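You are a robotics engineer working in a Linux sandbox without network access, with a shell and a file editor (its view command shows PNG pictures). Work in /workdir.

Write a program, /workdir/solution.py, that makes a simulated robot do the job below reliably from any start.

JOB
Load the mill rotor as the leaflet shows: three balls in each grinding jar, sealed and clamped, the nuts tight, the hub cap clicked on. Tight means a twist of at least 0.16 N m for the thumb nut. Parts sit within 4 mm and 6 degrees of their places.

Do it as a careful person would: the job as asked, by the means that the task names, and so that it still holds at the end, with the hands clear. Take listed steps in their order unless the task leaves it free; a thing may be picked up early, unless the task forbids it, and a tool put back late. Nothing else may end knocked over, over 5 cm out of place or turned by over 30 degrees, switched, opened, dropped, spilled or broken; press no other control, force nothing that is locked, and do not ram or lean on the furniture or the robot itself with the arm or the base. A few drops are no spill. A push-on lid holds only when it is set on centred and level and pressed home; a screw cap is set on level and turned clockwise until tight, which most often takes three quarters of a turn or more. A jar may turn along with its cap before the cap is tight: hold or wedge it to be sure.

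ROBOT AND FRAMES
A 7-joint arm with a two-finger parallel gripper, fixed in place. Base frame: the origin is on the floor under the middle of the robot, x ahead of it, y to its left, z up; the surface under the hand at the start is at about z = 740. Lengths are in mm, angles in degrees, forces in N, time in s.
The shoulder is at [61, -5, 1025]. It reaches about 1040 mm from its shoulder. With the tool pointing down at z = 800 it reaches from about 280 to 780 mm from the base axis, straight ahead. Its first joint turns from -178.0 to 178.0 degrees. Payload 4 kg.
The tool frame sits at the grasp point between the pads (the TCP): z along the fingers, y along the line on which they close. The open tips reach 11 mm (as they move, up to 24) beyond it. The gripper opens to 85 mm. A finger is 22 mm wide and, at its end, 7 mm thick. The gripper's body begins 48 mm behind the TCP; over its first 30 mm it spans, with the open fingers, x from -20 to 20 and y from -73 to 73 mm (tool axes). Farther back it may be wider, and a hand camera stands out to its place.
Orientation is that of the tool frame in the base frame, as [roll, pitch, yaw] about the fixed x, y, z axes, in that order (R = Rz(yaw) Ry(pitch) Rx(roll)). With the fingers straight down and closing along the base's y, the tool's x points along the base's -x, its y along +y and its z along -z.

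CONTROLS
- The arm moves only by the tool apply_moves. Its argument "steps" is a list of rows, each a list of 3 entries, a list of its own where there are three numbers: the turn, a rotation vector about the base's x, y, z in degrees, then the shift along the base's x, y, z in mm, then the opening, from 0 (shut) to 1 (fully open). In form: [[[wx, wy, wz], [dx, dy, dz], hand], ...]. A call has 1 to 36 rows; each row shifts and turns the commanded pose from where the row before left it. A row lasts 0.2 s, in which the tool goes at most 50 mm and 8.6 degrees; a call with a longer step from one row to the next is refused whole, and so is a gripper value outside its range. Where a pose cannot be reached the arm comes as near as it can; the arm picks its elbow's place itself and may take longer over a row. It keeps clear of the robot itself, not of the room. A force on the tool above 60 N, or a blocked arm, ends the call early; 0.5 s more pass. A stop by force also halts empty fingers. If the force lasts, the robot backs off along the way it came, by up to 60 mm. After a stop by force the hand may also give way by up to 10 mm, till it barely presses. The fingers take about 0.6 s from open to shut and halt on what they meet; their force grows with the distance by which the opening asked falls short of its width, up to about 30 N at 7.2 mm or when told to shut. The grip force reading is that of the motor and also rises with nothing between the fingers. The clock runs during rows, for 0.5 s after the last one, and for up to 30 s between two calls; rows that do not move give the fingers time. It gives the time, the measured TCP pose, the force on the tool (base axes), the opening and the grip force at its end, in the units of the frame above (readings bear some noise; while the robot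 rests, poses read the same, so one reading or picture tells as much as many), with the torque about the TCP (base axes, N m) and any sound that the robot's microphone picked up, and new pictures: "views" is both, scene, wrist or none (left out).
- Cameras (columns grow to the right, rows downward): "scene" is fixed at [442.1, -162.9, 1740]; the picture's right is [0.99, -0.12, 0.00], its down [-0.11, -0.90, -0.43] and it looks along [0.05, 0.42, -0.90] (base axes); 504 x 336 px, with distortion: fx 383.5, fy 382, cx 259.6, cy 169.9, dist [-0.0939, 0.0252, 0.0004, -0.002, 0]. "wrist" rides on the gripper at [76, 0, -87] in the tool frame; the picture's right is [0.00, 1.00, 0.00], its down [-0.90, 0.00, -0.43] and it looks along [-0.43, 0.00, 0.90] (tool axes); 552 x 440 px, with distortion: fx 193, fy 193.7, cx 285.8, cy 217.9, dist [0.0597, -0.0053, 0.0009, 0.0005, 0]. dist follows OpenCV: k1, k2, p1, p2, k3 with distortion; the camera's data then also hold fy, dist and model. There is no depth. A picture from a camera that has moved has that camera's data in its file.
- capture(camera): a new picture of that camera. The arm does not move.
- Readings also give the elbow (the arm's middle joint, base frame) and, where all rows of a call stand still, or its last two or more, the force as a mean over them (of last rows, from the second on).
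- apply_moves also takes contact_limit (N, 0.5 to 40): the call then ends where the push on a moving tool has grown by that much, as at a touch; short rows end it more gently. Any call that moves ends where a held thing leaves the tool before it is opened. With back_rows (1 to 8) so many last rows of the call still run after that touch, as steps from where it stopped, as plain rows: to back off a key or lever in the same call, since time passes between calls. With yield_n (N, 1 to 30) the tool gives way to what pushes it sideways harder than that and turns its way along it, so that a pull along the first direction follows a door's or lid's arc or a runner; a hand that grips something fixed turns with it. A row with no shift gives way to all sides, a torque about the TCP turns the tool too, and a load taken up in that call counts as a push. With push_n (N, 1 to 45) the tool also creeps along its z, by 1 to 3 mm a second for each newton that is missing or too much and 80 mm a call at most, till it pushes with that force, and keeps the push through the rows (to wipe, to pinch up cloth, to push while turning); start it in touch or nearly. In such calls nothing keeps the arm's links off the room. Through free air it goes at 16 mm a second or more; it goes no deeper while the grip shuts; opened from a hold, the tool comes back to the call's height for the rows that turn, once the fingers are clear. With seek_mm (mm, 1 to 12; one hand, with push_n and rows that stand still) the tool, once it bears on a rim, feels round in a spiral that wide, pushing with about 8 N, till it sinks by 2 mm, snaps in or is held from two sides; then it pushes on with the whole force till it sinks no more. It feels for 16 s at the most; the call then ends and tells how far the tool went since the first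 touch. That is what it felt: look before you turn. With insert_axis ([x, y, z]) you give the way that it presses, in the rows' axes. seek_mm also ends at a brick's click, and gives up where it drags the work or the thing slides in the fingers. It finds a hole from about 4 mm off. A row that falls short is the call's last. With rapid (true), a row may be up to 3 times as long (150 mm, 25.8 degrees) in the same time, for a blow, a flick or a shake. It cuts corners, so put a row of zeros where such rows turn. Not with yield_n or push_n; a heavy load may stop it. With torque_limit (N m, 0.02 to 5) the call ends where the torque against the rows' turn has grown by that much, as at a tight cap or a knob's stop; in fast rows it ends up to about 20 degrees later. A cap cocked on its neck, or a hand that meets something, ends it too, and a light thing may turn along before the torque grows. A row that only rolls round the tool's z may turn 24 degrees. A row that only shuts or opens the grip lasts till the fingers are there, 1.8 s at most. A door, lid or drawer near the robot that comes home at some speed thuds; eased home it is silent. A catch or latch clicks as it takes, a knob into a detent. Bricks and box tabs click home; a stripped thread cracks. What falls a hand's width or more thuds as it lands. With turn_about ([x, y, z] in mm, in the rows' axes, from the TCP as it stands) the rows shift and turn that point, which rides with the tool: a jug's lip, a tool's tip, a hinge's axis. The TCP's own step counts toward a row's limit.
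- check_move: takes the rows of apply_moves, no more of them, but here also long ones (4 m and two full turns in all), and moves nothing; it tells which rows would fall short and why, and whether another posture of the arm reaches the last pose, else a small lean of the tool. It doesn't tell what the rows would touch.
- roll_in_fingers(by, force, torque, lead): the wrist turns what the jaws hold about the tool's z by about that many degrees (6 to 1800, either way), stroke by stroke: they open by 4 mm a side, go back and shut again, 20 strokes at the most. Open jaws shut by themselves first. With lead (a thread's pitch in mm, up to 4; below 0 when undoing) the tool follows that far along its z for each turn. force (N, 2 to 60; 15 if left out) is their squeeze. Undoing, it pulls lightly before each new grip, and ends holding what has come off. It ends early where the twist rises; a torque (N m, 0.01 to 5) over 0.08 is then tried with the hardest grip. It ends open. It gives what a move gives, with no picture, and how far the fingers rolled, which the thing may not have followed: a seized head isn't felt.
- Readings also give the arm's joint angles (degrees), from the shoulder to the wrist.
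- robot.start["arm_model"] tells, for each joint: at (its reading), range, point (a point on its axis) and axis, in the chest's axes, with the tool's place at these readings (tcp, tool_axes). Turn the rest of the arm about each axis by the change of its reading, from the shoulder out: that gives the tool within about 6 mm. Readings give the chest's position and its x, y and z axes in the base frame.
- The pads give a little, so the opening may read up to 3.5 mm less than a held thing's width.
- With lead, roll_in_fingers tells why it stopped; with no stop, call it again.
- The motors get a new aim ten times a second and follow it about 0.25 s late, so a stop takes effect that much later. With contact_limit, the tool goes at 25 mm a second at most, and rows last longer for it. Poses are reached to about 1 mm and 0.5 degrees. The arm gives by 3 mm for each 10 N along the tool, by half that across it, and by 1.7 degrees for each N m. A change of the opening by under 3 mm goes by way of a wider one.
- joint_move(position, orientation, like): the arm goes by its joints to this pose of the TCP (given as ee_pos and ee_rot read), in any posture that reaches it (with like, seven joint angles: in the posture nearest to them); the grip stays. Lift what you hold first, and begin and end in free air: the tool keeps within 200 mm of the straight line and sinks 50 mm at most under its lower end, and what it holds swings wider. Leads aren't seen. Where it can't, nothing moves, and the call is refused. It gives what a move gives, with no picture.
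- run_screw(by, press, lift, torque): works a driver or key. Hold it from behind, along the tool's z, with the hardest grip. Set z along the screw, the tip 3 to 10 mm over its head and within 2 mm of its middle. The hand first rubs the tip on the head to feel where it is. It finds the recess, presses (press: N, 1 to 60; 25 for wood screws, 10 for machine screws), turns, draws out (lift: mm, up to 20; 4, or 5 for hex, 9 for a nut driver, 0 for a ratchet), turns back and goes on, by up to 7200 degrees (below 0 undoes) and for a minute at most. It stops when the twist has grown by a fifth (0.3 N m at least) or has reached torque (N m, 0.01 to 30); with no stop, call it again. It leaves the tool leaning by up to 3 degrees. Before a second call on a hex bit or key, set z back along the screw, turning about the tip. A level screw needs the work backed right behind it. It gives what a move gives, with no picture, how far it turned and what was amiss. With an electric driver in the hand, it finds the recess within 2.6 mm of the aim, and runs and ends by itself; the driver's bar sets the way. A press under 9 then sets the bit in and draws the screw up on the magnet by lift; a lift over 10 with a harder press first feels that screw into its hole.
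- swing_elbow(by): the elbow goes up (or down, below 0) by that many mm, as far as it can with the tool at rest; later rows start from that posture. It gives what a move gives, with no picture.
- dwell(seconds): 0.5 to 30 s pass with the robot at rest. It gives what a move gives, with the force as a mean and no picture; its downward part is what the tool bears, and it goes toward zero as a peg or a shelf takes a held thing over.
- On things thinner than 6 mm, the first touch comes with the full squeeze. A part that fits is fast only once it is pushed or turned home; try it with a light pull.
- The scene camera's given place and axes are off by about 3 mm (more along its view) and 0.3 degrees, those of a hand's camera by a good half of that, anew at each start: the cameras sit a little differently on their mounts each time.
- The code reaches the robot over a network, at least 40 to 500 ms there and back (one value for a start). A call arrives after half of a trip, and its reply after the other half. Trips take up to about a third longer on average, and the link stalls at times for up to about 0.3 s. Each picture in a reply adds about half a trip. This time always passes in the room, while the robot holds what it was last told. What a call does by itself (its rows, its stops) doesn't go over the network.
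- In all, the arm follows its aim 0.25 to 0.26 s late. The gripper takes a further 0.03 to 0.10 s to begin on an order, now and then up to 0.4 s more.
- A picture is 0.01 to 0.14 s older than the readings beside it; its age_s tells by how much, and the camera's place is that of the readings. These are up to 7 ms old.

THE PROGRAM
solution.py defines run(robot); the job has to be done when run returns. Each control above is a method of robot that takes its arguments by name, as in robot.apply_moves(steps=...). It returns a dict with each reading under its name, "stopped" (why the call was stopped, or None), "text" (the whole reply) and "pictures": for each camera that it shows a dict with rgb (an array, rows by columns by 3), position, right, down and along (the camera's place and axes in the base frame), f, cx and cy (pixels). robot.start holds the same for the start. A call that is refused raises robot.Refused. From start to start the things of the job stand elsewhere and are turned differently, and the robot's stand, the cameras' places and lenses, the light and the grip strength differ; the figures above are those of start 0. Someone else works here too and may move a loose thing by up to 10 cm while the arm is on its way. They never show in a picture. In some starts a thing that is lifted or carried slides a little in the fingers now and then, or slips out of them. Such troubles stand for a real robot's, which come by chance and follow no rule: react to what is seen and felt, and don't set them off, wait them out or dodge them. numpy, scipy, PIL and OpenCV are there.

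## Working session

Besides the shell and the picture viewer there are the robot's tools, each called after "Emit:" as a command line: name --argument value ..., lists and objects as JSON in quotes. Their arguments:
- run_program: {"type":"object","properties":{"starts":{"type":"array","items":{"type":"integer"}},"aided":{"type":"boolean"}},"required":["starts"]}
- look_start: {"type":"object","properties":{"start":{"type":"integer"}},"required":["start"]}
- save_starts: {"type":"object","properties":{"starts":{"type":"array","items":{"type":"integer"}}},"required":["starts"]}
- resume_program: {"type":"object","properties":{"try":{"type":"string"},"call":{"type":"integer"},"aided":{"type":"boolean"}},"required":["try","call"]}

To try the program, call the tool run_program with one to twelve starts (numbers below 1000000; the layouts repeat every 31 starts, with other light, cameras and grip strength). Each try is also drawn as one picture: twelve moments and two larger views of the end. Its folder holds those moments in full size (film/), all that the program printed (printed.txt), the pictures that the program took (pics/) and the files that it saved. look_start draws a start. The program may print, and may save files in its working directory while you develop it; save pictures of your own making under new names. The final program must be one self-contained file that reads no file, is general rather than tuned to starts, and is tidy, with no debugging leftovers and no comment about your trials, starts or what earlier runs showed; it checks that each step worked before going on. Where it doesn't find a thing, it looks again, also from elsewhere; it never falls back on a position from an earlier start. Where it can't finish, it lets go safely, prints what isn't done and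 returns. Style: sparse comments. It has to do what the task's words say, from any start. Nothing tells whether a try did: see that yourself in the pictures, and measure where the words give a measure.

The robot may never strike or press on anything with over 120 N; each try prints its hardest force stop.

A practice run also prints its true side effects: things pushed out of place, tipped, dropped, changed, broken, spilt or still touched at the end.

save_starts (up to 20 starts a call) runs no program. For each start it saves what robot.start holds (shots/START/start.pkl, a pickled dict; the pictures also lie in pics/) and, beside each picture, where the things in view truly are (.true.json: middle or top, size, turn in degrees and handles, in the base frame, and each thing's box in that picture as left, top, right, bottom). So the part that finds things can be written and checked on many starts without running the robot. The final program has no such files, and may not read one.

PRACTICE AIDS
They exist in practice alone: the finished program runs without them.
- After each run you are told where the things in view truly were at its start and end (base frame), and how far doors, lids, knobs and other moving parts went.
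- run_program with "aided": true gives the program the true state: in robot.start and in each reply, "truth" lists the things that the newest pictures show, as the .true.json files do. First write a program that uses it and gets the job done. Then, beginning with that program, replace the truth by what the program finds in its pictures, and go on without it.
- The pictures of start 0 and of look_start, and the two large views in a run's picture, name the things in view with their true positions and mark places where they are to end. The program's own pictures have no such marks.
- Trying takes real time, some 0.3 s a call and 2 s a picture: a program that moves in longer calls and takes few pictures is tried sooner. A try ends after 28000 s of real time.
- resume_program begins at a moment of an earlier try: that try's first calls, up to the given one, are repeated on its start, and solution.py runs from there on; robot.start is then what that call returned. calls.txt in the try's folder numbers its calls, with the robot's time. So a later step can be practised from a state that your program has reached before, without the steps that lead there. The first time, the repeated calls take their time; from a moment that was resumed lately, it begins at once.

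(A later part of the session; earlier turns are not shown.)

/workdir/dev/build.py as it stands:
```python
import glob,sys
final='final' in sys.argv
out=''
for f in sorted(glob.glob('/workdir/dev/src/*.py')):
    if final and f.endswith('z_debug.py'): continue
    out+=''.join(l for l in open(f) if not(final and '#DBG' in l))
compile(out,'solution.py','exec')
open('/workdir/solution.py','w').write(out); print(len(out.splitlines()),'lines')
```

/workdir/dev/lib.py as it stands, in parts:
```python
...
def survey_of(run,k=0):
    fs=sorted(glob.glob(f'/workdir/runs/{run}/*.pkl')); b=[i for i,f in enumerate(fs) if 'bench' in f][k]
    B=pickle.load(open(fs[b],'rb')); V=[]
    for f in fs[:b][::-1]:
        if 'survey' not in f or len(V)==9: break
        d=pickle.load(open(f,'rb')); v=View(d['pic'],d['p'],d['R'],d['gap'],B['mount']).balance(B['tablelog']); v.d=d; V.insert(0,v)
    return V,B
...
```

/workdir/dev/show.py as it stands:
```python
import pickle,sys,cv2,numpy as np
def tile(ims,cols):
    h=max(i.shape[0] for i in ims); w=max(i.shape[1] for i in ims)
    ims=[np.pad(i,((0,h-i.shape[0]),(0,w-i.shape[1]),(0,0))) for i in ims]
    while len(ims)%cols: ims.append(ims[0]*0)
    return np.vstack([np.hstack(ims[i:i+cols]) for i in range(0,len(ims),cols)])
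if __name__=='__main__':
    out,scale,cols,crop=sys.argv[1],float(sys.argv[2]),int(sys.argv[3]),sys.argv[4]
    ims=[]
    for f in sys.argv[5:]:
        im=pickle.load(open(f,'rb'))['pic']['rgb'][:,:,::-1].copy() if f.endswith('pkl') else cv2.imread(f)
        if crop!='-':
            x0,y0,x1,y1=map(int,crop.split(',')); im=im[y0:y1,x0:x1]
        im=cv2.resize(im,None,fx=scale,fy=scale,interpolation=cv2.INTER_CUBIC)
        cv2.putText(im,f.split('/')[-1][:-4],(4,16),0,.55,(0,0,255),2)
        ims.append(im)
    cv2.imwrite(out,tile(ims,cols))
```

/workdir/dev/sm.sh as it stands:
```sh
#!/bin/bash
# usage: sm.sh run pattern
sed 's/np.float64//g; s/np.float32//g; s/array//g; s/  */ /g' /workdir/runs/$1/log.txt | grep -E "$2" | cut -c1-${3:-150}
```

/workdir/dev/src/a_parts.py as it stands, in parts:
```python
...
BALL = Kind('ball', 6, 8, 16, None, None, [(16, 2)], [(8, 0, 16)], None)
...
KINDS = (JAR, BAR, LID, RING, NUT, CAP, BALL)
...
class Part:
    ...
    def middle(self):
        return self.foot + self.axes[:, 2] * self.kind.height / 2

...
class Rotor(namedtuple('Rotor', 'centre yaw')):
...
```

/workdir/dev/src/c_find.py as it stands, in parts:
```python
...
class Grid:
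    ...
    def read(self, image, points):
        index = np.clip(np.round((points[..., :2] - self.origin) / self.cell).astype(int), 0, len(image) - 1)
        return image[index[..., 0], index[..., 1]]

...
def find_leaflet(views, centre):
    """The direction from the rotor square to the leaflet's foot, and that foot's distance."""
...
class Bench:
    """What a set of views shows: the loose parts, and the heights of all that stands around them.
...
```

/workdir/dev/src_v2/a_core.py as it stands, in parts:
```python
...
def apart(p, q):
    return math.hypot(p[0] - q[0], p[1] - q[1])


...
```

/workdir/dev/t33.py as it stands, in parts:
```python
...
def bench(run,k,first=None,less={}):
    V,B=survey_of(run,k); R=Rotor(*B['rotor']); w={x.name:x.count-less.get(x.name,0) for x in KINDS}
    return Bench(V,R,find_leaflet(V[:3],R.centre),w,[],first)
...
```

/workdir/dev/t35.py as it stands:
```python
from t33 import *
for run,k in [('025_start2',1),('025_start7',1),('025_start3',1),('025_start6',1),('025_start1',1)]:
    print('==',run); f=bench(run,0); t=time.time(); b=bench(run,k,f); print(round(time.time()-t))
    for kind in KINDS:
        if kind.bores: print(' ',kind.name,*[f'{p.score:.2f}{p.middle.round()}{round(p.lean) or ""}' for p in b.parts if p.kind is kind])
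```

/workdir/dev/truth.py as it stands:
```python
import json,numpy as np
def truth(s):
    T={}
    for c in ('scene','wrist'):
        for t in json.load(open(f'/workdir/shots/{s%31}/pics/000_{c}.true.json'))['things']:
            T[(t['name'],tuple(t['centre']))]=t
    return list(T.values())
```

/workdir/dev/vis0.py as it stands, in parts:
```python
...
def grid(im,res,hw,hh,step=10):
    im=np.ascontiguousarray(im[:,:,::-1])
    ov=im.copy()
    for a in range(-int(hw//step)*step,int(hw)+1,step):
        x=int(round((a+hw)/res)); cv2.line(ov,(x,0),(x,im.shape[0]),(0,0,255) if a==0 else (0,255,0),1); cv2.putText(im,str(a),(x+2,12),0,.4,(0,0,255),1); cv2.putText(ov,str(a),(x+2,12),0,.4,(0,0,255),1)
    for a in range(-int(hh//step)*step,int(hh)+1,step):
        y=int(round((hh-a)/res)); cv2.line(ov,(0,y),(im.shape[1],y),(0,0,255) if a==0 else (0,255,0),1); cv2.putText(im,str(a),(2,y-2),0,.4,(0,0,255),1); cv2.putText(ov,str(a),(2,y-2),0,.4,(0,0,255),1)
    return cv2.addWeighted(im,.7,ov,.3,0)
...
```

```bash
cd /workdir/dev; cat t33.py t37.py; cat > t39.py <<'E'
from lib import *
import multiprocessing as mp
def one(run):
    cv2.setNumThreads(1)
    V,B=survey_of(run,0); R=Rotor(*B['rotor']); b=Bench(V,R,find_leaflet(V[:3],R.centre),{x.name:x.count for x in KINDS},[])
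    P=[p for p in b.parts if p.kind is BALL]
    F=[p for p in b.dbg['ball'] if p not in P][:2]
    return run,min(p.score for p in P),[(round(float(p.score),2),p.foot.round(),bool(b.grid.read(b.trays,p.foot)),[(q.kind.name,round(apart(q.foot,p.foot))) for q in b.parts if apart(q.foot,p.foot)<35]) for p in F], set(p.foot[2].round() for p in P)
if __name__=='__main__':
    runs=sorted(os.path.basename(os.path.dirname(f)) for p in sys.argv[1:] for f in glob.glob(f'/workdir/runs/{p}*/010_bench.pkl'))
    with mp.Pool(2) as pool: res=pool.map(one,runs)
    for r in res:
        if r[2] and r[2][0][0]>.25: print(*r)
E
time python3 t39.py 017 020 026
```

```text
from lib import *
import time
def bench(run,k,first=None,less={}):
    V,B=survey_of(run,k); R=Rotor(*B['rotor']); w={x.name:x.count-less.get(x.name,0) for x in KINDS}
    return Bench(V,R,find_leaflet(V[:3],R.centre),w,[],first)
if __name__=='__main__':
  for run,k,less in [('020_start10',1,{'jar':1,'hub cap':1}),('020_start25',2,{'jar':2,'hub cap':1,'ball':6,'seal ring':2,'lid':2,'clamp bar':2,'thumb nut':3}),('022_start13',1,{}),('022_start28',1,{}),('022_start29',1,{}),('022_start5',1,{})]:
    print('==',run); f=bench(run,0); t=time.time(); b=bench(run,k,f,less); print(round(time.time()-t))
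    for kind in KINDS:
        if kind.bores: print(' ',kind.name,*[f'{p.score:.2f}{p.middle.round()}{round(p.lean) or ""}' for p in b.parts if p.kind is kind])
from lib import *
out=[]
for f in sorted(glob.glob('/workdir/runs/0[12]*/*_done.pkl')):
    d=pickle.load(open(f,'rb'))
    if d['seat'][0]!='seal ring' or 'tablelog' not in d: continue
    v=ld(f); R=Rotor(*d['rotor']); foot=R.point(d['seat'][1],68)
    t=min([t for t in d['truth'] or [] if t['name']=='seal ring'],key=lambda t:apart(t['centre'],foot),default=None)
    def red(r,z):
        s,w=v.tint('red',circle(r,z)[:,:3]+foot); return (s*(w>0)).mean()
    out.append((f[14:-9],t and t['centre'][2],red(19,11),red(30,2.5),red(31,2.5),red(32,2.5),red(24.5,5)))
for k in (2,3,4,5):
    print(k,[(o[0],o[1],round(float(o[k]),2)) for o in sorted(out,key=lambda o:-o[k])[:5]])
print([(o[0],o[1],round(float(o[6]),2)) for o in sorted(out,key=lambda o:o[6])[:5]],len(out))
print([(o[0],o[1],np.array(o[2:])) for o in out if o[1]!=810])
017_start27 0.39636953443919226 [(0.31, array([389., 318., 740.]), True, []), (0.18, array([473.,  97., 740.]), False, [])] {np.float64(740.0), np.float64(748.0)}
020_start18 0.42805392461329944 [(0.26, array([409., 266., 740.]), True, []), (0.16, array([522., 296., 740.]), False, [])] {np.float64(748.0), np.float64(740.0)}
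020_start19 0.6142066220600267 [(0.32, array([369., 262., 740.]), True, []), (0.16, array([199., 264., 740.]), False, [])] {np.float64(740.0)}
020_start25 0.6882325139983018 [(0.37, array([476., 319., 740.]), True, []), (0.17, array([767., 284., 740.]), False, [])] {np.float64(740.0), np.float64(748.0)}
020_start28 0.41647803144754275 [(0.45, array([417., 489., 740.]), False, [('jar', 23)]), (0.29, array([341., 549., 740.]), False, [('jar', 29)])] {np.float64(740.0)}
026_start16 0.47031400666148404 [(0.26, array([366., 151., 740.]), True, []), (0.14, array([450., 240., 740.]), False, [])] {np.float64(740.0), np.float64(748.0)}
026_start20 0.5293800038032465 [(0.29, array([461., 577., 740.]), False, [('jar', 16)]), (0.24, array([363., 296., 740.]), True, [])] {np.float64(748.0), np.float64(740.0)}
026_start25 0.6025028595579086 [(0.4, array([476., 320., 740.]), True, []), (0.2, array([766., 283., 740.]), False, [])] {np.float64(740.0), np.float64(748.0)}
026_start30 0.5654223917693545 [(0.48, array([1042.,   60.,  740.]), True, []), (0.47, array([1042.,   46.,  748.]), True, [])] {np.float64(740.0), np.float64(748.0)}
real	4m15.366s
user	7m14.239s
sys	0m18.334s
```

```bash
cd /workdir/dev; cat t30.py; cat t10.py; cat show.py
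```

```text
from lib import *
# crops round a point in all survey views: run k x y z [half]
run,k=sys.argv[1],int(sys.argv[2]); p=np.array(list(map(float,sys.argv[3:6]))); h=float(sys.argv[6]) if len(sys.argv)>6 else 55
V,B=survey_of(run,k); ims=[]
for v in V:
    if not v.sees(p[None])[0]: continue
    uv=v.project(p[None])[0]; r=int(h*193/np.linalg.norm(v.eye-p)*1.2)
    im=cv2.getRectSubPix(np.ascontiguousarray(v.picture['rgb'][:,:,::-1]),(2*r,2*r),tuple(map(float,uv)))
    ims.append(cv2.resize(im,(260,260),interpolation=cv2.INTER_CUBIC))
cv2.imwrite(sys.argv[7] if len(sys.argv)>7 else '/workdir/v/a.png',tile(ims,6))
from lib import *
ims=[]
for f in sys.argv[1:]:
    f=glob.glob(f'/workdir/runs/{f}*.pkl')[0]; d=pickle.load(open(f,'rb'))
    if 'pic' in d:
        im=d['pic']['rgb'][:,:,::-1]
        im=im if 'survey' in f else cv2.resize(im[70:340,116:455],(552,440),interpolation=cv2.INTER_CUBIC)
    else:
        im=cv2.applyColorMap(np.clip(d['heights'].astype(float)*4,0,255).astype(np.uint8),cv2.COLORMAP_JET); im[~d['table']&(d['heights']==0)]=0
        g=Grid(d['rotor'][0],520,2); K={k.name:k for k in KINDS}
        for k,ft,yaw,sc in d['parts']: im[Part(K[k],ft,yaw).distance(g.xy)<K[k].radius]=255
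        im=im[::-1,::-1][81:]
    im=im.copy(); cv2.putText(im,f[14:-4],(4,16),0,.55,(0,0,255),2); ims.append(im)
cv2.imwrite('/workdir/v/a.png',tile(ims,3))
import pickle,sys,cv2,numpy as np
def tile(ims,cols):
    h=max(i.shape[0] for i in ims); w=max(i.shape[1] for i in ims)
    ims=[np.pad(i,((0,h-i.shape[0]),(0,w-i.shape[1]),(0,0))) for i in ims]
    while len(ims)%cols: ims.append(ims[0]*0)
    return np.vstack([np.hstack(ims[i:i+cols]) for i in range(0,len(ims),cols)])
if __name__=='__main__':
    out,scale,cols,crop=sys.argv[1],float(sys.argv[2]),int(sys.argv[3]),sys.argv[4]
    ims=[]
    for f in sys.argv[5:]:
        im=pickle.load(open(f,'rb'))['pic']['rgb'][:,:,::-1].copy() if f.endswith('pkl') else cv2.imread(f)
        if crop!='-':
            x0,y0,x1,y1=map(int,crop.split(',')); im=im[y0:y1,x0:x1]
        im=cv2.resize(im,None,fx=scale,fy=scale,interpolation=cv2.INTER_CUBIC)
        cv2.putText(im,f.split('/')[-1][:-4],(4,16),0,.55,(0,0,255),2)
        ims.append(im)
    cv2.imwrite(out,tile(ims,cols))
```

```bash
cd /workdir/dev; python3 t30.py 026_start25 0 476 320 748 55 /workdir/v/1.png; python3 t30.py 026_start30 0 1042 55 748 80 /workdir/v/2.png; python3 t30.py 020_start28 0 417 489 748 55 /workdir/v/3.png; python3 - <<'E'
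import cv2,numpy as np
ims=[cv2.imread(f'/workdir/v/{i}.png')[:260] for i in (1,2,3)]
w=max(i.shape[1] for i in ims)
cv2.imwrite('/workdir/v/a.png',np.vstack([np.pad(i,((0,0),(0,w-i.shape[1]),(0,0))) for i in ims]))
E
```

```text
(no output)
```

View /workdir/v/a.png

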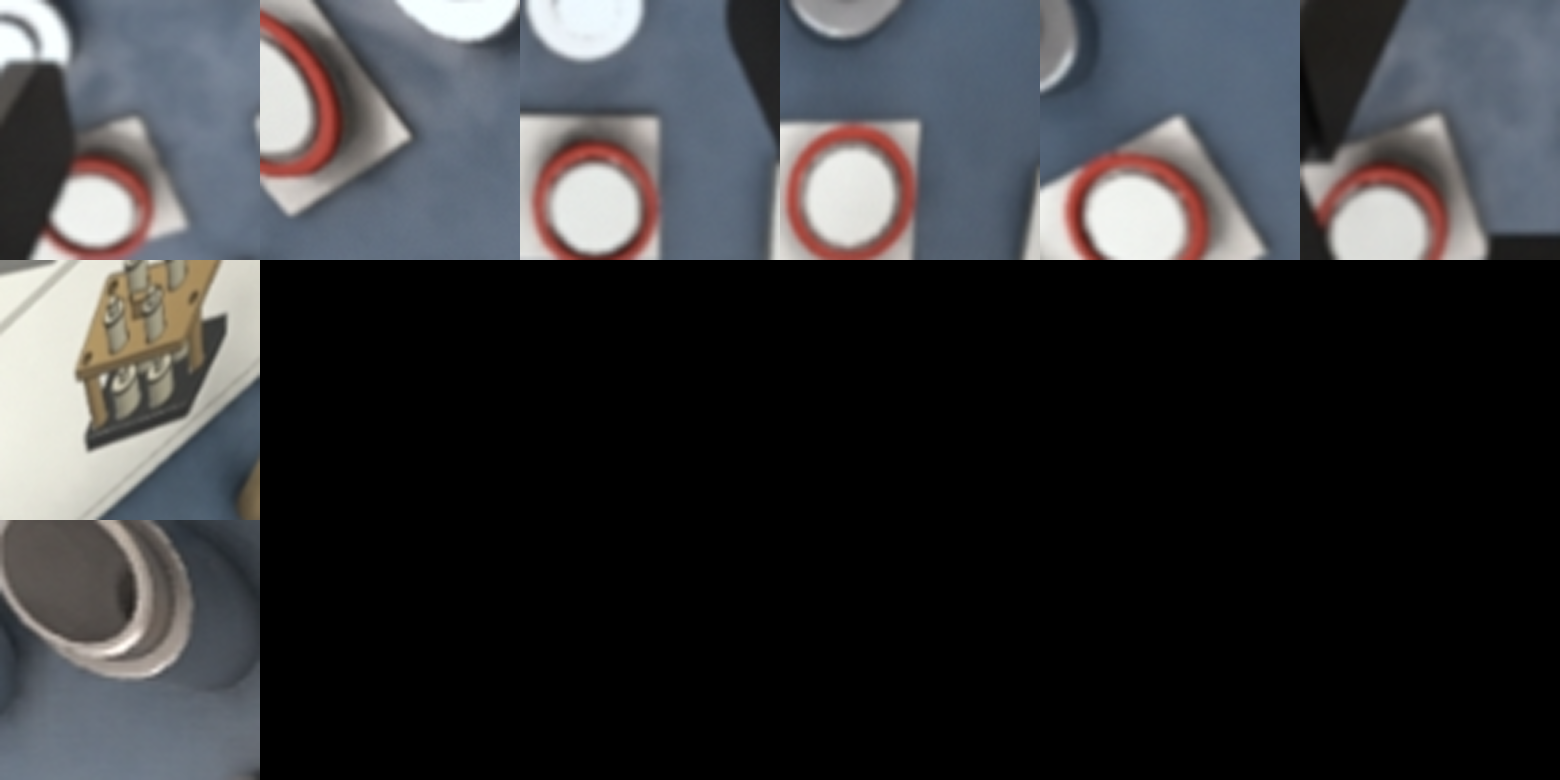

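```bash
cd /workdir/dev; (time python3 t35.py) 2>&1 | grep -v anyhow | cut -c1-220 > /tmp/t35.out & 
cat > t40.py <<'E'
from t33 import *
run='026_start10'
print([f[-14:] for f in sorted(glob.glob(f'/workdir/runs/{run}/*bench.pkl'))])
f=bench(run,0)
for k in (2,3):
    t=time.time(); b=bench(run,k,f,{'jar':2,'hub cap':1,'ball':6,'seal ring':1}); print(round(time.time()-t))
    for kind in KINDS:
        if kind.bores: print(' ',kind.name,*[f'{p.score:.2f}{p.middle.round()}{round(p.lean) or ""}' for p in b.parts if p.kind is kind])
E
python3 t40.py | cut -c1-220; wait; cat /tmp/t35.out
```

```text
['/010_bench.pkl', '/052_bench.pkl', '/068_bench.pkl', '/084_bench.pkl', '/099_bench.pkl', '/114_bench.pkl', '/129_bench.pkl']
    anyhow lid [489.08 353.86 740.  ] 0.80/1/-83 0.77/1/-73 0.31/21/-95 0.30/22/-96 0.28/90/84 0.28/145/81
    anyhow seal ring [547.86 356.88 740.  ] 0.75/151/-39 0.75/151/-39 0.74/29/141 0.74/29/141 0.48/41/141 0.46/133/-23
17
  jar
  lid 0.61[393. 408. 751.] 0.52[489. 354. 751.]
  seal ring 0.75[544. 360. 755.]29
  thumb nut 0.97[431. 237. 748.] 0.94[669.  71. 748.] 0.91[739.  41. 748.] 0.80[745. 112. 748.]
  hub cap
    anyhow seal ring [547.79 361.25 740.  ] 0.73/151/-40 0.72/29/141 0.72/151/-39 0.71/29/140 0.70/29/141 0.70/151/-39
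16
  jar
  lid 0.79[489. 354. 751.] 0.69[393. 408. 751.]
  seal ring 0.73[544. 361. 755.]29
  thumb nut 0.92[739.  41. 748.] 0.91[669.  71. 748.] 0.84[744. 112. 748.] 0.78[431. 237. 748.]
  hub cap
== 025_start2
    fresh jar [554.15 402.8  740.  ] 0.99999994
    fresh lid [618.15 -69.2  740.  ] 0.80307096
32
  jar 0.67[591. 332. 768.] 0.54[553. 412. 767.]88
  lid 0.81[520. 277. 751.] 0.63[619. -72. 766.]91
  seal ring 0.70[364. 228. 759.] 0.66[435. 185. 758.]
  thumb nut 0.97[650.  -8. 748.] 0.95[767. -63. 748.] 0.91[546. -56. 748.] 0.91[971.  71. 748.]
  hub cap 0.66[423. 284. 752.]93
== 025_start7
    fresh jar [671.42  54.75 740.  ] 0.91640776
    fresh jar [619.42 428.75 740.  ] 0.86384904
    fresh jar [423.42 430.75 740.  ] 0.5558285
    fresh jar [399.42 424.75 740.  ] 0.29515347
    fresh jar [739.42 618.75 740.  ] 0.25532234
39
  jar 0.42[548. 396. 767.] 0.34[622. 437. 768.]
  lid 0.68[512. 313. 751.] 0.55[673.  52. 751.]180
  seal ring 0.52[446. 264. 758.] 0.52[384. 318. 759.]
  thumb nut 0.86[598.  33. 748.] 0.84[622. -31. 748.] 0.79[663.  11. 748.] 0.78[690. -47. 748.]
  hub cap 0.67[477. 422. 753.]86
== 025_start3
    fresh jar [599.94 184.56 740.  ] 0.99999976
    fresh lid [323.94 516.56 740.  ] 0.95263904
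29
  jar 0.49[602. 188. 767.]88 0.48[422. 586. 768.]
  lid 0.90[390. 416. 751.] 0.68[319. 523. 751.]180
  seal ring 0.62[249. 361. 758.] 0.61[305. 300. 758.]
  thumb nut 0.97[516.  81. 748.] 0.97[572.  39. 748.] 0.96[467.  42. 748.] 0.95[811. 245. 748.]
  hub cap 0.71[303. 447. 753.]95
== 025_start6
25
  jar 0.49[535. 349. 767.] 0.43[413. 337. 767.]
  lid 0.78[480. 291. 751.] 0.38[568. 551. 751.]
  seal ring 0.64[299. 249. 758.] 0.46[359. 193. 758.]
  thumb nut 0.90[665. -13. 748.] 0.88[600. -48. 748.] 0.87[832.  53. 748.] 0.86[732. -40. 748.]
  hub cap 0.55[518. 448. 752.]90
== 025_start1
    fresh jar [630.89  58.2  740.  ] 0.9999963
27
  jar 0.48[627.  63. 767.]89 0.47[553. 563. 768.]
  lid 0.86[541. 407. 751.] 0.72[445. 441. 751.]
  seal ring 0.69[378. 368. 758.] 0.58[431. 306. 758.]
  thumb nut 0.96[736. 109. 748.] 0.88[768. 152. 748.] 0.87[681.  61. 748.] 0.62[633. 446. 754.]89
  hub cap 0.58[688.  18. 749.]

real	3m36.733s
user	3m33.897s
sys	0m7.497s
```

```bash
cd /workdir/dev; python3 build.py; cat st.py
```

```text
1728 lines
import glob,re,sys,numpy as np,collections
np.set_printoptions(precision=2,suppress=True,linewidth=200)
S=collections.defaultdict(list); V=collections.defaultdict(list); H=collections.defaultdict(list); HV=collections.defaultdict(list)
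num=lambda s:[float(x) for x in re.findall(r'-?\d+\.?\d*(?:e-?\d+)?',s.replace('float64','').replace('float32',''))]
for f in sorted(sum([glob.glob(f'/workdir/runs/{p}*/log.txt') for p in sys.argv[1:]],[])):
    L=open(f).read().split('\n'); run=f.split('/')[-2]
    for i,l in enumerate(L):
        if m:=re.match(r'insert (.*?) \[(.*?)\]',l):
            S[m[1]].append(num(m[2]))
            for n in L[i+1:i+3]:
                if n.startswith('seek'): print(run,m[1],num(m[2]),n[:70])
        if m:=re.match(r'nut touch True \[(.*?)\]',l): S['nut'].append(num(m[1]))
        if m:=re.match(r'verify (.*?) (\[.*)',l): V[m[1]].append(num(m[2]))
        if m:=re.match(r'held (.*?) (\[.*?)(TRUE.*)?$',l): H[m[1]].append(num(m[2])[4:8])
        if m:=re.match(r'hover (.*?) (\[.*)',l): HV[m[1]].append(num(m[2])[-1] if len(num(m[2]))>3 else 0)
for k,v in S.items():
    v=np.array(v); print('insert',k,len(v),'lat rms/max',np.sqrt((v[:,:2]**2).sum(1).mean()).round(2),np.hypot(*v[:,:2].T).max().round(2),'z',np.percentile(v[:,2],[0,10,50,90,100]))
for k,v in V.items():
    v=np.array(v); print('verify',k,len(v),'off',np.sort(np.linalg.norm(v[:,:3],axis=1))[-4:],'z',v[:,2].min(),v[:,2].max(),'share',np.sort(v[:,-1])[:5])
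for k,v in H.items():
    v=np.array(v); print('held',k,len(v),'x',np.sort(abs(v[:,0]))[-3:],'tilt',np.sort(abs(v[:,2]))[-3:],'share',np.sort(v[:,-1])[:4])
for k,v in HV.items(): print('hover',k,np.sort(v)[:6])
```

Emit:
run_program --starts '[10,25,22,30,11,26,20]' --aided true

```text
start 10: the program ran to its end; ended at 1214 s after 510 calls; force stops 0; side effects: none; picture: runs/027_start10/film.png
truly, at the start (base frame, mm): mill rotor middle [641.0, 290.0, 798.0], turned -47.0 degrees; grinding jar middle [535.0, 419.0, 767.0], turned -166.0 degrees; grinding ball middle [396.0, 195.0, 748.0], turned 171.0 degrees; grinding ball middle [588.0, 74.0, 748.0], turned 171.0 degrees; grinding ball middle [268.0, 312.0, 748.0], turned -23.0 degrees; seal ring middle [327.0, 354.0, 758.0], turned 45.0 degrees; grinding jar lid middle [489.0, 354.0, 751.0], turned 45.0 degrees; clamp bar middle [753.0, 216.0, 746.0], turned -46.0 degrees; grinding jar middle [514.0, 537.0, 767.0], turned 34.0 degrees; grinding ball middle [518.0, 190.0, 756.0], turned 45.0 degrees; grinding ball middle [493.0, 142.0, 754.0], turned 63.0 degrees; grinding ball middle [467.0, 278.0, 748.0], turned 18.0 degrees; seal ring middle [385.0, 297.0, 758.0], turned 45.0 degrees; grinding jar lid middle [393.0, 409.0, 751.0], turned 2.0 degrees; clamp bar middle [817.0, 168.0, 746.0], turned -17.0 degrees; hub cap middle [610.0, 22.0, 749.0], turned -51.0 degrees
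truly, at the end (base frame, mm): mill rotor middle [641.0, 290.0, 798.0], turned -47.0 degrees; grinding jar middle [681.0, 247.0, 791.0], turned -166.0 degrees; seal ring middle [602.0, 331.0, 810.0], turned 52.0 degrees; grinding jar lid middle [601.0, 330.0, 824.0], turned 44.0 degrees; clamp bar middle [603.0, 332.0, 841.0], turned -47.0 degrees; grinding jar middle [601.0, 331.0, 791.0], turned 37.0 degrees; seal ring middle [681.0, 246.0, 810.0], turned 45.0 degrees; grinding jar lid middle [682.0, 248.0, 824.0], turned 2.0 degrees; clamp bar middle [681.0, 248.0, 841.0], turned -47.0 degrees; hub cap middle [641.0, 290.0, 789.0], turned -60.0 degrees; thumb nut middle [570.0, 303.0, 856.0], turned 107.0 degrees; thumb nut middle [649.0, 218.0, 856.0], turned 88.0 degrees; thumb nut middle [633.0, 362.0, 856.0], turned -121.0 degrees; thumb nut middle [712.0, 277.0, 856.0], turned 23.0 degrees; leaflet middle [806.0, 432.0, 873.0], turned -46.0 degrees; ball rest middle [508.0, 157.0, 744.0], turned -45.0 degrees
Trying again: the hub cap is not where it was seen
solution.py:326: RuntimeWarning: invalid value encountered in cast
  border = cv2.convexHull(np.round(self.project(points, fold=True)).astype(np.int32))
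Trying again: stopped in row 10: the held thing left the tool; the commanded pose is now the measured one
The rotor is loaded.

start 25: the program ran to its end; ended at 1133 s after 464 calls; force stops 0; side effects: none; picture: runs/027_start25/film.png
truly, at the start (base frame, mm): mill rotor middle [674.0, 305.0, 798.0], turned -46.0 degrees; grinding jar middle [603.0, 480.0, 767.0], turned 40.0 degrees; grinding ball middle [560.0, 430.0, 748.0], turned -58.0 degrees; grinding ball middle [711.0, 104.0, 748.0], turned 151.0 degrees; grinding ball middle [690.0, 134.0, 748.0], turned -165.0 degrees; seal ring middle [380.0, 377.0, 758.0], turned 45.0 degrees; grinding jar lid middle [497.0, 382.0, 751.0], turned 21.0 degrees; clamp bar middle [774.0, 146.0, 746.0], turned -116.0 degrees; grinding jar middle [537.0, 531.0, 767.0], turned -148.0 degrees; grinding ball middle [649.0, 148.0, 748.0], turned -38.0 degrees; grinding ball middle [421.0, 238.0, 748.0], turned 119.0 degrees; grinding ball middle [538.0, 119.0, 756.0], turned -99.0 degrees; seal ring middle [438.0, 319.0, 758.0], turned 45.0 degrees; grinding jar lid middle [445.0, 470.0, 751.0], turned 40.0 degrees; clamp bar middle [880.0, 190.0, 746.0], turned 119.0 degrees; hub cap middle [602.0, 13.0, 749.0], turned -12.0 degrees
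truly, at the end (base frame, mm): mill rotor middle [675.0, 305.0, 798.0], turned -46.0 degrees; grinding jar middle [635.0, 348.0, 791.0], turned 99.0 degrees; seal ring middle [635.0, 348.0, 810.0], turned 100.0 degrees; grinding jar lid middle [715.0, 264.0, 824.0], turned 22.0 degrees; clamp bar middle [714.0, 263.0, 841.0], turned -46.0 degrees; grinding jar middle [715.0, 263.0, 791.0], turned -124.0 degrees; grinding jar lid middle [635.0, 347.0, 824.0], turned 41.0 degrees; clamp bar middle [634.0, 346.0, 841.0], turned 134.0 degrees; hub cap middle [675.0, 305.0, 789.0], turned -16.0 degrees; thumb nut middle [684.0, 234.0, 856.0], turned 63.0 degrees; thumb nut middle [746.0, 293.0, 856.0], turned 127.0 degrees; thumb nut middle [665.0, 377.0, 856.0], turned 111.0 degrees; thumb nut middle [603.0, 317.0, 856.0], turned -70.0 degrees; leaflet middle [836.0, 485.0, 873.0], turned -45.0 degrees; ball rest middle [521.0, 193.0, 744.0], turned -50.0 degrees; seal rest middle [409.0, 348.0, 750.0], turned -45.0 degrees
Trying again: the seal ring has shifted in the fingers
The rotor is loaded.

start 22: the program ran to its end; ended at 1100 s after 508 calls; force stops 0; side effects: none; picture: runs/027_start22/film.png
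truly, at the start (base frame, mm): mill rotor middle [719.0, 120.0, 798.0], turned -51.0 degrees; grinding jar middle [607.0, 283.0, 767.0], turned -160.0 degrees; grinding ball middle [469.0, 17.0, 748.0], turned 124.0 degrees; grinding ball middle [594.0, 191.0, 748.0], turned -23.0 degrees; seal ring middle [417.0, 167.0, 758.0], turned 43.0 degrees; grinding jar lid middle [551.0, 227.0, 751.0], turned 41.0 degrees; clamp bar middle [836.0, 23.0, 746.0], turned -39.0 degrees; grinding jar middle [623.0, 438.0, 767.0], turned 159.0 degrees; grinding ball middle [590.0, -93.0, 748.0], turned -157.0 degrees; grinding ball middle [723.0, -191.0, 748.0], turned -153.0 degrees; grinding ball middle [557.0, 89.0, 756.0], turned 107.0 degrees; seal ring middle [473.0, 106.0, 758.0], turned 43.0 degrees; grinding jar lid middle [493.0, 292.0, 751.0], turned 50.0 degrees; clamp bar middle [868.0, -41.0, 746.0], turned -30.0 degrees; hub cap middle [968.0, 26.0, 749.0], turned -125.0 degrees; thumb nut middle [658.0, -75.0, 748.0], turned 133.0 degrees
truly, at the end (base frame, mm): mill rotor middle [719.0, 121.0, 798.0], turned -52.0 degrees; grinding jar middle [755.0, 75.0, 791.0], turned -142.0 degrees; seal ring middle [755.0, 75.0, 810.0], turned 43.0 degrees; grinding jar lid middle [755.0, 75.0, 824.0], turned 42.0 degrees; clamp bar middle [756.0, 76.0, 841.0], turned -52.0 degrees; grinding jar middle [682.0, 166.0, 791.0], turned -134.0 degrees; grinding jar lid middle [683.0, 167.0, 824.0], turned 50.0 degrees; clamp bar middle [683.0, 166.0, 841.0], turned -52.0 degrees; hub cap middle [719.0, 121.0, 789.0], turned -101.0 degrees; thumb nut middle [649.0, 139.0, 856.0], turned -87.0 degrees; thumb nut middle [717.0, 193.0, 856.0], turned -85.0 degrees; thumb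 nut middle [721.0, 49.0, 856.0], turned -78.0 degrees; thumb nut middle [789.0, 102.0, 856.0], turned -1.0 degrees; leaflet middle [871.0, 308.0, 873.0], turned -45.0 degrees; ball rest middle [583.0, 20.0, 744.0], turned -45.0 degrees; seal rest middle [445.0, 136.0, 750.0], turned -47.0 degrees
The rotor is loaded.

start 30: the program ran to its end; ended at 1420 s after 621 calls; force stops 0; side effects: none; picture: runs/027_start30/film.png
truly, at the start (base frame, mm): mill rotor middle [622.0, 230.0, 798.0], turned 47.0 degrees; grinding jar middle [545.0, 395.0, 767.0], turned -165.0 degrees; grinding ball middle [481.0, 154.0, 756.0], turned 153.0 degrees; grinding ball middle [450.0, 245.0, 748.0], turned 49.0 degrees; grinding ball middle [584.0, -73.0, 748.0], turned -28.0 degrees; seal ring middle [305.0, 306.0, 758.0], turned 41.0 degrees; grinding jar lid middle [471.0, 304.0, 751.0], turned -51.0 degrees; clamp bar middle [696.0, 87.0, 746.0], turned -44.0 degrees; grinding jar middle [436.0, 450.0, 767.0], turned -146.0 degrees; grinding ball middle [415.0, 83.0, 748.0], turned 10.0 degrees; grinding ball middle [247.0, 265.0, 748.0], turned -13.0 degrees; grinding ball middle [445.0, 57.0, 748.0], turned -135.0 degrees; seal ring middle [359.0, 245.0, 758.0], turned 41.0 degrees; grinding jar lid middle [377.0, 363.0, 751.0], turned -16.0 degrees; clamp bar middle [745.0, 63.0, 746.0], turned 144.0 degrees; hub cap middle [598.0, 53.0, 749.0], turned 39.0 degrees
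truly, at the end (base frame, mm): mill rotor middle [622.0, 230.0, 798.0], turned 47.0 degrees; grinding jar middle [583.0, 187.0, 791.0], turned 165.0 degrees; seal ring middle [584.0, 187.0, 810.0], turned 10.0 degrees; grinding jar lid middle [583.0, 188.0, 824.0], turned -48.0 degrees; clamp bar middle [584.0, 188.0, 841.0], turned -133.0 degrees; seal ring middle [662.0, 272.0, 810.0], turned 36.0 degrees; grinding jar lid middle [663.0, 272.0, 824.0], turned -20.0 degrees; clamp bar middle [662.0, 272.0, 841.0], turned -133.0 degrees; hub cap middle [622.0, 230.0, 789.0], turned 35.0 degrees; thumb nut middle [630.0, 302.0, 856.0], turned 137.0 degrees; thumb nut middle [614.0, 158.0, 856.0], turned -28.0 degrees; thumb nut middle [551.0, 216.0, 856.0], turned -162.0 degrees; thumb nut middle [693.0, 243.0, 856.0], turned 0.0 degrees; leaflet middle [752.0, 411.0, 873.0], turned -46.0 degrees; large crucible middle [830.0, 48.0, 760.0], turned 45.0 degrees; ball rest middle [478.0, 124.0, 744.0], turned -41.0 degrees
Trying again: the thumb nut has shifted in the fingers
Trying again: the thumb nut is not where it was seen
Trying again: there is no way to take the thumb nut
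Trying again: there is no way to take the thumb nut
Trying again: there is no way to take the thumb nut
Trying again: there is no way to take the thumb nut
Trying again: there is no way to take the thumb nut
Trying again: there is no way to take the thumb nut
Trying again: there is no way to take the thumb nut
The rotor is loaded.

start 11: the program ran to its end; ended at 1047 s after 457 calls; force stops 0; side effects: none; picture: runs/027_start11/film.png
truly, at the start (base frame, mm): mill rotor middle [678.0, 174.0, 798.0], turned -136.0 degrees; grinding jar middle [598.0, 340.0, 767.0], turned 111.0 degrees; grinding ball middle [553.0, 86.0, 756.0], turned 168.0 degrees; grinding ball middle [656.0, 2.0, 748.0], turned -147.0 degrees; grinding ball middle [419.0, 86.0, 748.0], turned -159.0 degrees; seal ring middle [372.0, 236.0, 758.0], turned 53.0 degrees; grinding jar lid middle [511.0, 234.0, 751.0], turned 46.0 degrees; clamp bar middle [818.0, 86.0, 746.0], turned -20.0 degrees; grinding jar middle [571.0, 454.0, 767.0], turned -102.0 degrees; grinding ball middle [495.0, 146.0, 748.0], turned -62.0 degrees; grinding ball middle [631.0, -107.0, 748.0], turned -162.0 degrees; grinding ball middle [543.0, -35.0, 748.0], turned -76.0 degrees; seal ring middle [438.0, 187.0, 758.0], turned 53.0 degrees; grinding jar lid middle [457.0, 320.0, 751.0], turned -157.0 degrees; clamp bar middle [819.0, -32.0, 746.0], turned -40.0 degrees; hub cap middle [620.0, -24.0, 749.0], turned 30.0 degrees
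truly, at the end (base frame, mm): mill rotor middle [678.0, 174.0, 798.0], turned -136.0 degrees; grinding jar middle [635.0, 133.0, 791.0], turned 123.0 degrees; seal ring middle [721.0, 216.0, 810.0], turned 54.0 degrees; grinding jar lid middle [634.0, 132.0, 824.0], turned 41.0 degrees; clamp bar middle [636.0, 132.0, 841.0], turned 44.0 degrees; grinding jar middle [720.0, 214.0, 791.0], turned -126.0 degrees; seal ring middle [636.0, 133.0, 810.0], turned 21.0 degrees; grinding jar lid middle [720.0, 215.0, 824.0], turned -159.0 degrees; clamp bar middle [720.0, 215.0, 841.0], turned 44.0 degrees; hub cap middle [678.0, 174.0, 789.0], turned 28.0 degrees; thumb nut middle [749.0, 183.0, 856.0], turned 80.0 degrees; thumb nut middle [666.0, 102.0, 856.0], turned -168.0 degrees; thumb nut middle [690.0, 245.0, 856.0], turned -57.0 degrees; thumb nut middle [606.0, 164.0, 856.0], turned 117.0 degrees; leaflet middle [836.0, 343.0, 873.0], turned -45.0 degrees; ball rest middle [552.0, 54.0, 744.0], turned -46.0 degrees
The rotor is loaded.

start 26: the program ran to its end; ended at 845 s after 294 calls; force stops 0; side effects: none; picture: runs/027_start26/film.png
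truly, at the start (base frame, mm): mill rotor middle [679.0, 230.0, 798.0], turned -49.0 degrees; grinding jar middle [582.0, 360.0, 767.0], turned 134.0 degrees; grinding ball middle [528.0, 392.0, 748.0], turned 115.0 degrees; grinding ball middle [525.0, 65.0, 748.0], turned -160.0 degrees; grinding ball middle [411.0, 162.0, 748.0], turned 10.0 degrees; seal ring middle [372.0, 287.0, 758.0], turned 46.0 degrees; grinding jar lid middle [484.0, 292.0, 751.0], turned 62.0 degrees; clamp bar middle [834.0, 140.0, 746.0], turned -43.0 degrees; grinding jar middle [507.0, 485.0, 767.0], turned -91.0 degrees; grinding ball middle [337.0, 230.0, 748.0], turned 98.0 degrees; grinding ball middle [627.0, -40.0, 748.0], turned -146.0 degrees; seal ring middle [431.0, 230.0, 758.0], turned 46.0 degrees; grinding jar lid middle [433.0, 395.0, 751.0], turned 44.0 degrees; clamp bar middle [847.0, 93.0, 746.0], turned -45.0 degrees; hub cap middle [692.0, -49.0, 749.0], turned -40.0 degrees; thumb nut middle [566.0, 2.0, 748.0], turned 169.0 degrees
truly, at the end (base frame, mm): mill rotor middle [679.0, 230.0, 798.0], turned -49.0 degrees; grinding jar middle [717.0, 185.0, 791.0], turned 125.0 degrees; grinding ball middle [632.0, 279.0, 780.0], turned 63.0 degrees; grinding ball middle [595.0, 138.0, 748.0], turned 78.0 degrees; grinding ball middle [713.0, 194.0, 780.0], turned -9.0 degrees; seal ring middle [372.0, 287.0, 758.0], turned 46.0 degrees; grinding jar lid middle [484.0, 292.0, 751.0], turned 62.0 degrees; clamp bar middle [834.0, 140.0, 746.0], turned -43.0 degrees; grinding jar middle [640.0, 275.0, 791.0], turned -133.0 degrees; grinding ball middle [727.0, 185.0, 780.0], turned 45.0 degrees; grinding ball middle [647.0, 268.0, 780.0], turned -15.0 degrees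; grinding ball middle [712.0, 178.0, 780.0], turned -129.0 degrees; seal ring middle [431.0, 230.0, 758.0], turned 46.0 degrees; grinding jar lid middle [433.0, 395.0, 751.0], turned 44.0 degrees; clamp bar middle [847.0, 93.0, 746.0], turned -45.0 degrees; hub cap middle [679.0, 230.0, 789.0], turned -39.0 degrees
Trying again: stopped in row 6: the held thing left the tool; the commanded pose is now the measured one
Trying again: there is no way to take the ball
Trying again: there is no way to take the ball
Trying again: there is no way to take the ball
Trying again: there is no way to take the ball
Trying again: there is no way to take the ball
Trying again: there is no way to take the ball
Trying again: there is no way to take the ball
Trying again: there is no way to take the ball
Not done: ball, seal ring, seal ring, lid, lid, clamp bar, clamp bar, thumb nut, thumb nut, thumb nut, thumb nut

start 20: the program ran to its end; ended at 1031 s after 463 calls; force stops 0; side effects: none; picture: runs/027_start20/film.png
truly, at the start (base frame, mm): mill rotor middle [567.0, 288.0, 798.0], turned -52.0 degrees; grinding jar middle [461.0, 405.0, 767.0], turned 45.0 degrees; grinding ball middle [477.0, 27.0, 748.0], turned -152.0 degrees; grinding ball middle [398.0, 331.0, 748.0], turned -127.0 degrees; grinding ball middle [469.0, 77.0, 748.0], turned -123.0 degrees; seal ring middle [272.0, 362.0, 758.0], turned 40.0 degrees; grinding jar lid middle [400.0, 498.0, 751.0], turned -135.0 degrees; clamp bar middle [702.0, 196.0, 746.0], turned -52.0 degrees; grinding jar middle [475.0, 569.0, 767.0], turned 67.0 degrees; grinding ball middle [219.0, 311.0, 748.0], turned 170.0 degrees; grinding ball middle [522.0, 41.0, 748.0], turned -12.0 degrees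; grinding ball middle [380.0, 196.0, 756.0], turned 106.0 degrees; seal ring middle [324.0, 299.0, 758.0], turned 40.0 degrees; grinding jar lid middle [345.0, 421.0, 751.0], turned 32.0 degrees; clamp bar middle [714.0, 111.0, 746.0], turned -44.0 degrees; hub cap middle [654.0, 44.0, 749.0], turned -168.0 degrees
truly, at the end (base frame, mm): mill rotor middle [567.0, 288.0, 798.0], turned -52.0 degrees; grinding jar middle [603.0, 242.0, 791.0], turned 55.0 degrees; seal ring middle [533.0, 334.0, 810.0], turned 36.0 degrees; grinding jar lid middle [603.0, 243.0, 824.0], turned -137.0 degrees; clamp bar middle [603.0, 244.0, 841.0], turned -52.0 degrees; grinding jar middle [532.0, 334.0, 791.0], turned 30.0 degrees; seal ring middle [603.0, 243.0, 810.0], turned 45.0 degrees; grinding jar lid middle [532.0, 335.0, 824.0], turned 31.0 degrees; clamp bar middle [531.0, 334.0, 841.0], turned 128.0 degrees; hub cap middle [567.0, 288.0, 789.0], turned -173.0 degrees; thumb nut middle [497.0, 307.0, 856.0], turned -60.0 degrees; thumb nut middle [565.0, 360.0, 856.0], turned 114.0 degrees; thumb nut middle [569.0, 216.0, 856.0], turned 146.0 degrees; thumb nut middle [636.0, 269.0, 856.0], turned -27.0 degrees; leaflet middle [730.0, 449.0, 873.0], turned -45.0 degrees; ball rest middle [440.0, 169.0, 744.0], turned -50.0 degrees
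Trying again: stopped in row 8: the held thing left the tool; the commanded pose is now the measured one
Trying again: stopped in row 9: the held thing left the tool; the commanded pose is now the measured one
The rotor is loaded.
```

```bash
cd /workdir/dev; ./sm.sh 027_start26 "." 200 | tail -60 | head -45; echo; ./sm.sh 027_start30 "TROUBLE|thumb nut|bench|RIGHT" 220 | head -60
```

```text
calibrate [678.99 230.2 131. 75.77 1.03 -89.44 -20.04 -20.18 88.36] 0.66
calibrate [678.98 230.2 130.99 75.72 0.93 -89.2 -20.06 -20.16 88.36] 0.6
leaflet ((46.40005162165649), (138.0)) 
 clamp bar 0.83[847. 93. 740.] 0.81[834. 140. 740.] 0.18[340. 185. 740.] 
 lid 0.86[484. 292. 740.] 0.65[434. 395. 740.] 
 seal ring 0.72[431. 230. 756.] 0.66[372. 287. 756.] 
 thumb nut 0.98[748. 3. 740.] 0.93[616. 32. 740.] 0.91[944. 161. 740.] 0.85[566. 2. 740.] 
 ball 0.87[594. 137. 740.] 0.25[468. 231. 740.]
[71 bench t=435 call 175]
TROUBLE there is no way to take the ball 
calibrate [679.14 230.33 130.94 75.75 1.02 -89.24 -20.04 -20.18 88.36] 0.67
calibrate [679.06 230.32 130.98 75.74 1.11 -89.19 -20.02 -20.2 88.37] 0.62
leaflet ((45.405906249228934), (138.0)) 
 clamp bar 0.84[847. 93. 740.] 0.83[834. 140. 740.] 0.17[1017. -142. 740.] 
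 lid 0.88[484. 292. 740.] 0.71[433. 395. 740.] 
 seal ring 0.72[431. 229. 756.] 0.68[372. 287. 756.] 
 thumb nut 0.98[748. 3. 740.] 0.96[616. 32. 740.] 0.94[944. 161. 740.] 0.85[566. 2. 740.] 
 ball 0.89[594. 137. 740.] 0.22[469. 231. 740.]
[86 bench t=509 call 196]
TROUBLE there is no way to take the ball 
calibrate [679.08 230.33 130.98 75.76 0.92 -89.27 -20.04 -20.18 88.35] 0.66
calibrate [679.06 230.34 131.01 75.67 0.83 -89.15 -20.04 -20.15 88.33] 0.61
leaflet ((46.408026511926565), (138.0)) 
 clamp bar 0.80[847. 93. 740.] 0.78[834. 140. 740.] 0.20[341. 183. 740.] 
 lid 0.81[484. 292. 740.] 0.56[434. 395. 740.] 
 seal ring 0.73[431. 229. 756.] 0.61[372. 287. 756.] 
 thumb nut 0.99[748. 3. 740.] 0.96[945. 161. 740.] 0.95[616. 32. 740.] 0.82[566. 2. 740.] 
 ball 0.92[594. 137. 740.] 0.29[468. 231. 740.]
[101 bench t=579 call 217]
TROUBLE there is no way to take the ball 
calibrate [679.09 230.5 130.98 75.67 0.86 -89.27 -20.04 -20.18 88.35] 0.66
calibrate [678.99 230.41 130.98 75.75 0.77 -89.21 -20.04 -20.18 88.36] 0.6
leaflet ((45.42112104968557), (138.0)) 
 clamp bar 0.83[834. 140. 740.] 0.79[847. 93. 740.] 0.23[985. -81. 740.] 
 lid 0.82[484. 292. 740.] 0.69[433. 396. 740.] 
 seal ring 0.69[372. 287. 756.] 0.65[431. 230. 756.] 
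 thumb nut 0.94[748. 3. 740.] 0.94[944. 161. 740.] 0.93[616. 32. 740.] 0.82[566. 2. 740.] 
 ball 0.86[594. 137. 740.] 0.20[468. 231. 740.]
[116 bench t=655 call 238]
TROUBLE there is no way to take the ball 
calibrate [679.1 230.26 130.99 75.67 1.14 -89.33 -20.04 -20.18 88.36] 0.67
calibrate [678.98 230.23 130.99 75.66 1.14 -89.08 -20.03 -20.18 88.38] 0.6
leaflet ((45.40112203813268), (138.0)) 
 clamp bar 0.83[834. 140. 740.] 0.82[847. 93. 740.] 0.25[985. -82. 740.] 
 lid 0.77[484. 292. 740.] 0.73[434. 395. 740.] 

 thumb nut 0.98[546. -23. 740.] 0.94[627. -14. 740.] 0.86[934. 190. 748.] 0.72[489. 2. 740.] 0.18[ 669. -111. 740.] 
[10 bench t=38 call 13]
PLAN thumb nut (-58.0, 43.0) 5.1 False (28.5, 3, 14, 0, 0, 0) -40 168
hover thumb nut [489.48 2.4 740. ] [(([-0.48, 0.76, -0. ]), 0.96)] 0.94
held thumb nut [ 0. -0.01 26.7 ] 0.1 [ 0.06 -0.06 -0.54] 0.86 TRUE [-0.82 0.6 0.5 ] [884.0, 900.0]
verify thumb nut [ 0.17 -0.43 -0.01] 0.0 0.8
PLAN thumb nut (-58.0, -43.0) 2.7 False (28.5, 3, 14, 0, 0, 0) 119 160
hover thumb nut [627.14 -13.6 740. ] [(([ 0.08, 0.01, -0. ]), 1.0)] 0.98
held thumb nut [-0.1 -0. 27.4] 0.2 [-0.11 -0.03 -0.54] 0.86 TRUE [-0.75 -0.45 -0.2 ] [884.0, 900.0]
verify thumb nut [ 0.05 -0.2 0.01] 0.0 0.92
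PLAN thumb nut (58.0, 43.0) 2.7 False (28.5, 3, 14, 0, 0, 0) 137 172
hover thumb nut [546.07 -22.84 740. ] [(([ 0.18, -0.2 , 0. ]), 1.0)] 1.0
held thumb nut [-0.13 -0. 26.7 ] 0.3 [ 2.52 -0.09 -2.15] 0.71 TRUE [-0.63 0.4 -2.7 ] [879.0, 896.0]
TROUBLE the thumb nut has shifted in the fingers 
PLAN thumb nut (58.0, 43.0) 2.6 False (28.5, 3, 14, 0, 0, 0) 137 172
hover thumb nut [546.4 -22.9 740. ] [(([-0.57, 0.53, 0. ]), 1.0)] 1.0
held thumb nut [-0.92 0.01 26.8 ] 0.3 [-0.4 -0. 0.62] 0.78 TRUE [-0.79 0.07 0.5 ] [884.0, 901.0]
verify thumb nut [ 0.07 -0.47 -0.1 ] 0.0 0.9
PLAN thumb nut (58.0, -43.0) 12.0 False (28.5, 3, 14, 40, 0, 0) 42 111
hover thumb nut [934.19 190.47 748. ] []
TROUBLE the thumb nut is not where it was seen 
anyhow thumb nut [982.75 226.32 740. ] 0.57/2/86 0.55/1/66 0.54/2/14 0.53/2/68 0.50/79/-138 0.46/39/-148
anyhow thumb nut [982.75 226.32 748. ] 0.90/3/51 0.90/4/58 0.62/41/-140 0.60/39/-135 0.59/40/-142 0.59/36/-145
anyhow thumb nut [982.75 226.32 756. ] 0.71/6/50 0.53/10/115 0.49/87/-144 0.49/40/-140 0.48/39/-140 0.48/83/-139
 thumb nut 0.66[983. 226. 740.]
[73 bench t=834 call 383]
TROUBLE there is no way to take the thumb nut 
anyhow thumb nut [982.52 226.53 740. ] 0.89/1/77 0.88/1/69 0.88/1/67 0.88/1/74 0.46/42/-117 0.44/43/-119
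anyhow thumb nut [982.52 226.53 748. ] 0.44/2/60 0.43/2/67 0.42/179/-118 0.41/41/-110 0.38/2/47 0.36/42/-110
anyhow thumb nut [982.52 226.53 756. ] 0.38/6/46 0.37/6/66 0.34/85/-111 0.34/89/-145 0.33/85/-111 0.32/85/-111
 thumb nut 0.95[983. 227. 740.]
[89 bench t=892 call 405]
TROUBLE there is no way to take the thumb nut 
anyhow thumb nut [982.48 226.45 740. ] 0.90/1/36 0.90/1/38 0.90/1/44 0.88/1/16 0.52/83/-155 0.51/82/-162
anyhow thumb nut [982.48 226.45 748. ] 0.53/2/11 0.52/2/37 0.50/2/7 0.46/80/-148 0.44/179/-123 0.41/91/-159
anyhow thumb nut [982.48 226.45 756. ] 0.40/5/21 0.35/89/-162 0.35/89/-163 0.35/89/-162 0.35/89/-163 0.32/177/-154
 thumb nut 0.98[982. 226. 740.]
[105 bench t=949 call 427]
TROUBLE there is no way to take the thumb nut 
anyhow thumb nut [982.44 226.52 740. ] 0.90/1/33 0.90/1/55 0.89/2/66 0.89/1/35 0.54/82/-131 0.54/81/-132
anyhow thumb nut [982.44 226.52 748. ] 0.60/4/101 0.59/4/104 0.57/4/86 0.51/2/86 0.43/178/-133 0.42/39/-119
anyhow thumb nut [982.44 226.52 756. ] 0.38/7/93 0.36/41/-120 0.35/86/-134 0.35/86/-134 0.34/85/-134 0.34/42/-118
 thumb nut 0.98[982. 227. 740.]
[121 bench t=1007 call 449]
TROUBLE there is no way to take the thumb nut 
anyhow thumb nut [982.36 226.43 740. ] 0.91/2/40 0.91/2/69 0.91/1/49 0.91/1/31 0.56/80/-143 0.52/84/-146
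anyhow thumb nut [982.36 226.43 748. ] 0.62/3/82 0.58/3/75 0.51/2/52 0.44/178/-126 0.39/43/-149 0.39/84/-140
anyhow thumb nut [982.36 226.43 756. ] 0.38/8/108 0.38/6/108 0.37/43/-154 0.37/87/-153 0.35/82/-138 0.35/9/109
 thumb nut 0.97[982. 226. 740.]
[137 bench t=1063 call 471]
TROUBLE there is no way to take the thumb nut 
anyhow thumb nut [982.67 226.63 740. ] 0.82/1/81 0.80/1/100 0.80/1/93 0.80/1/79 0.43/45/-110 0.42/43/-103
anyhow thumb nut [982.67 226.63 748. ] 0.45/4/-3 0.37/178/-106 0.34/39/-147 0.34/88/-107 0.33/44/-98 0.33/44/-97
anyhow thumb nut [982.67 226.63 756. ] 0.44/5/31 0.39/6/57 0.38/6/38 0.36/83/-143 0.34/87/-106 0.34/39/-143
 thumb nut 0.90[983. 227. 740.]
[153 bench t=1123 call 493]
TROUBLE there is no way to take the thumb nut 
anyhow thumb nut [982.33 226.47 740. ] 0.89/1/39 0.89/1/23 0.88/1/19 0.88/0/50 0.49/40/-144 0.47/81/-126
anyhow thumb nut [982.33 226.47 748. ] 0.46/3/49 0.41/2/69 0.39/179/-133 0.38/3/87 0.37/40/-106 0.35/40/-141
anyhow thumb nut [982.33 226.47 756. ] 0.42/5/49 0.34/83/-141 0.34/41/-109 0.32/89/-145 0.30/146/34 0.30/87/-89
```

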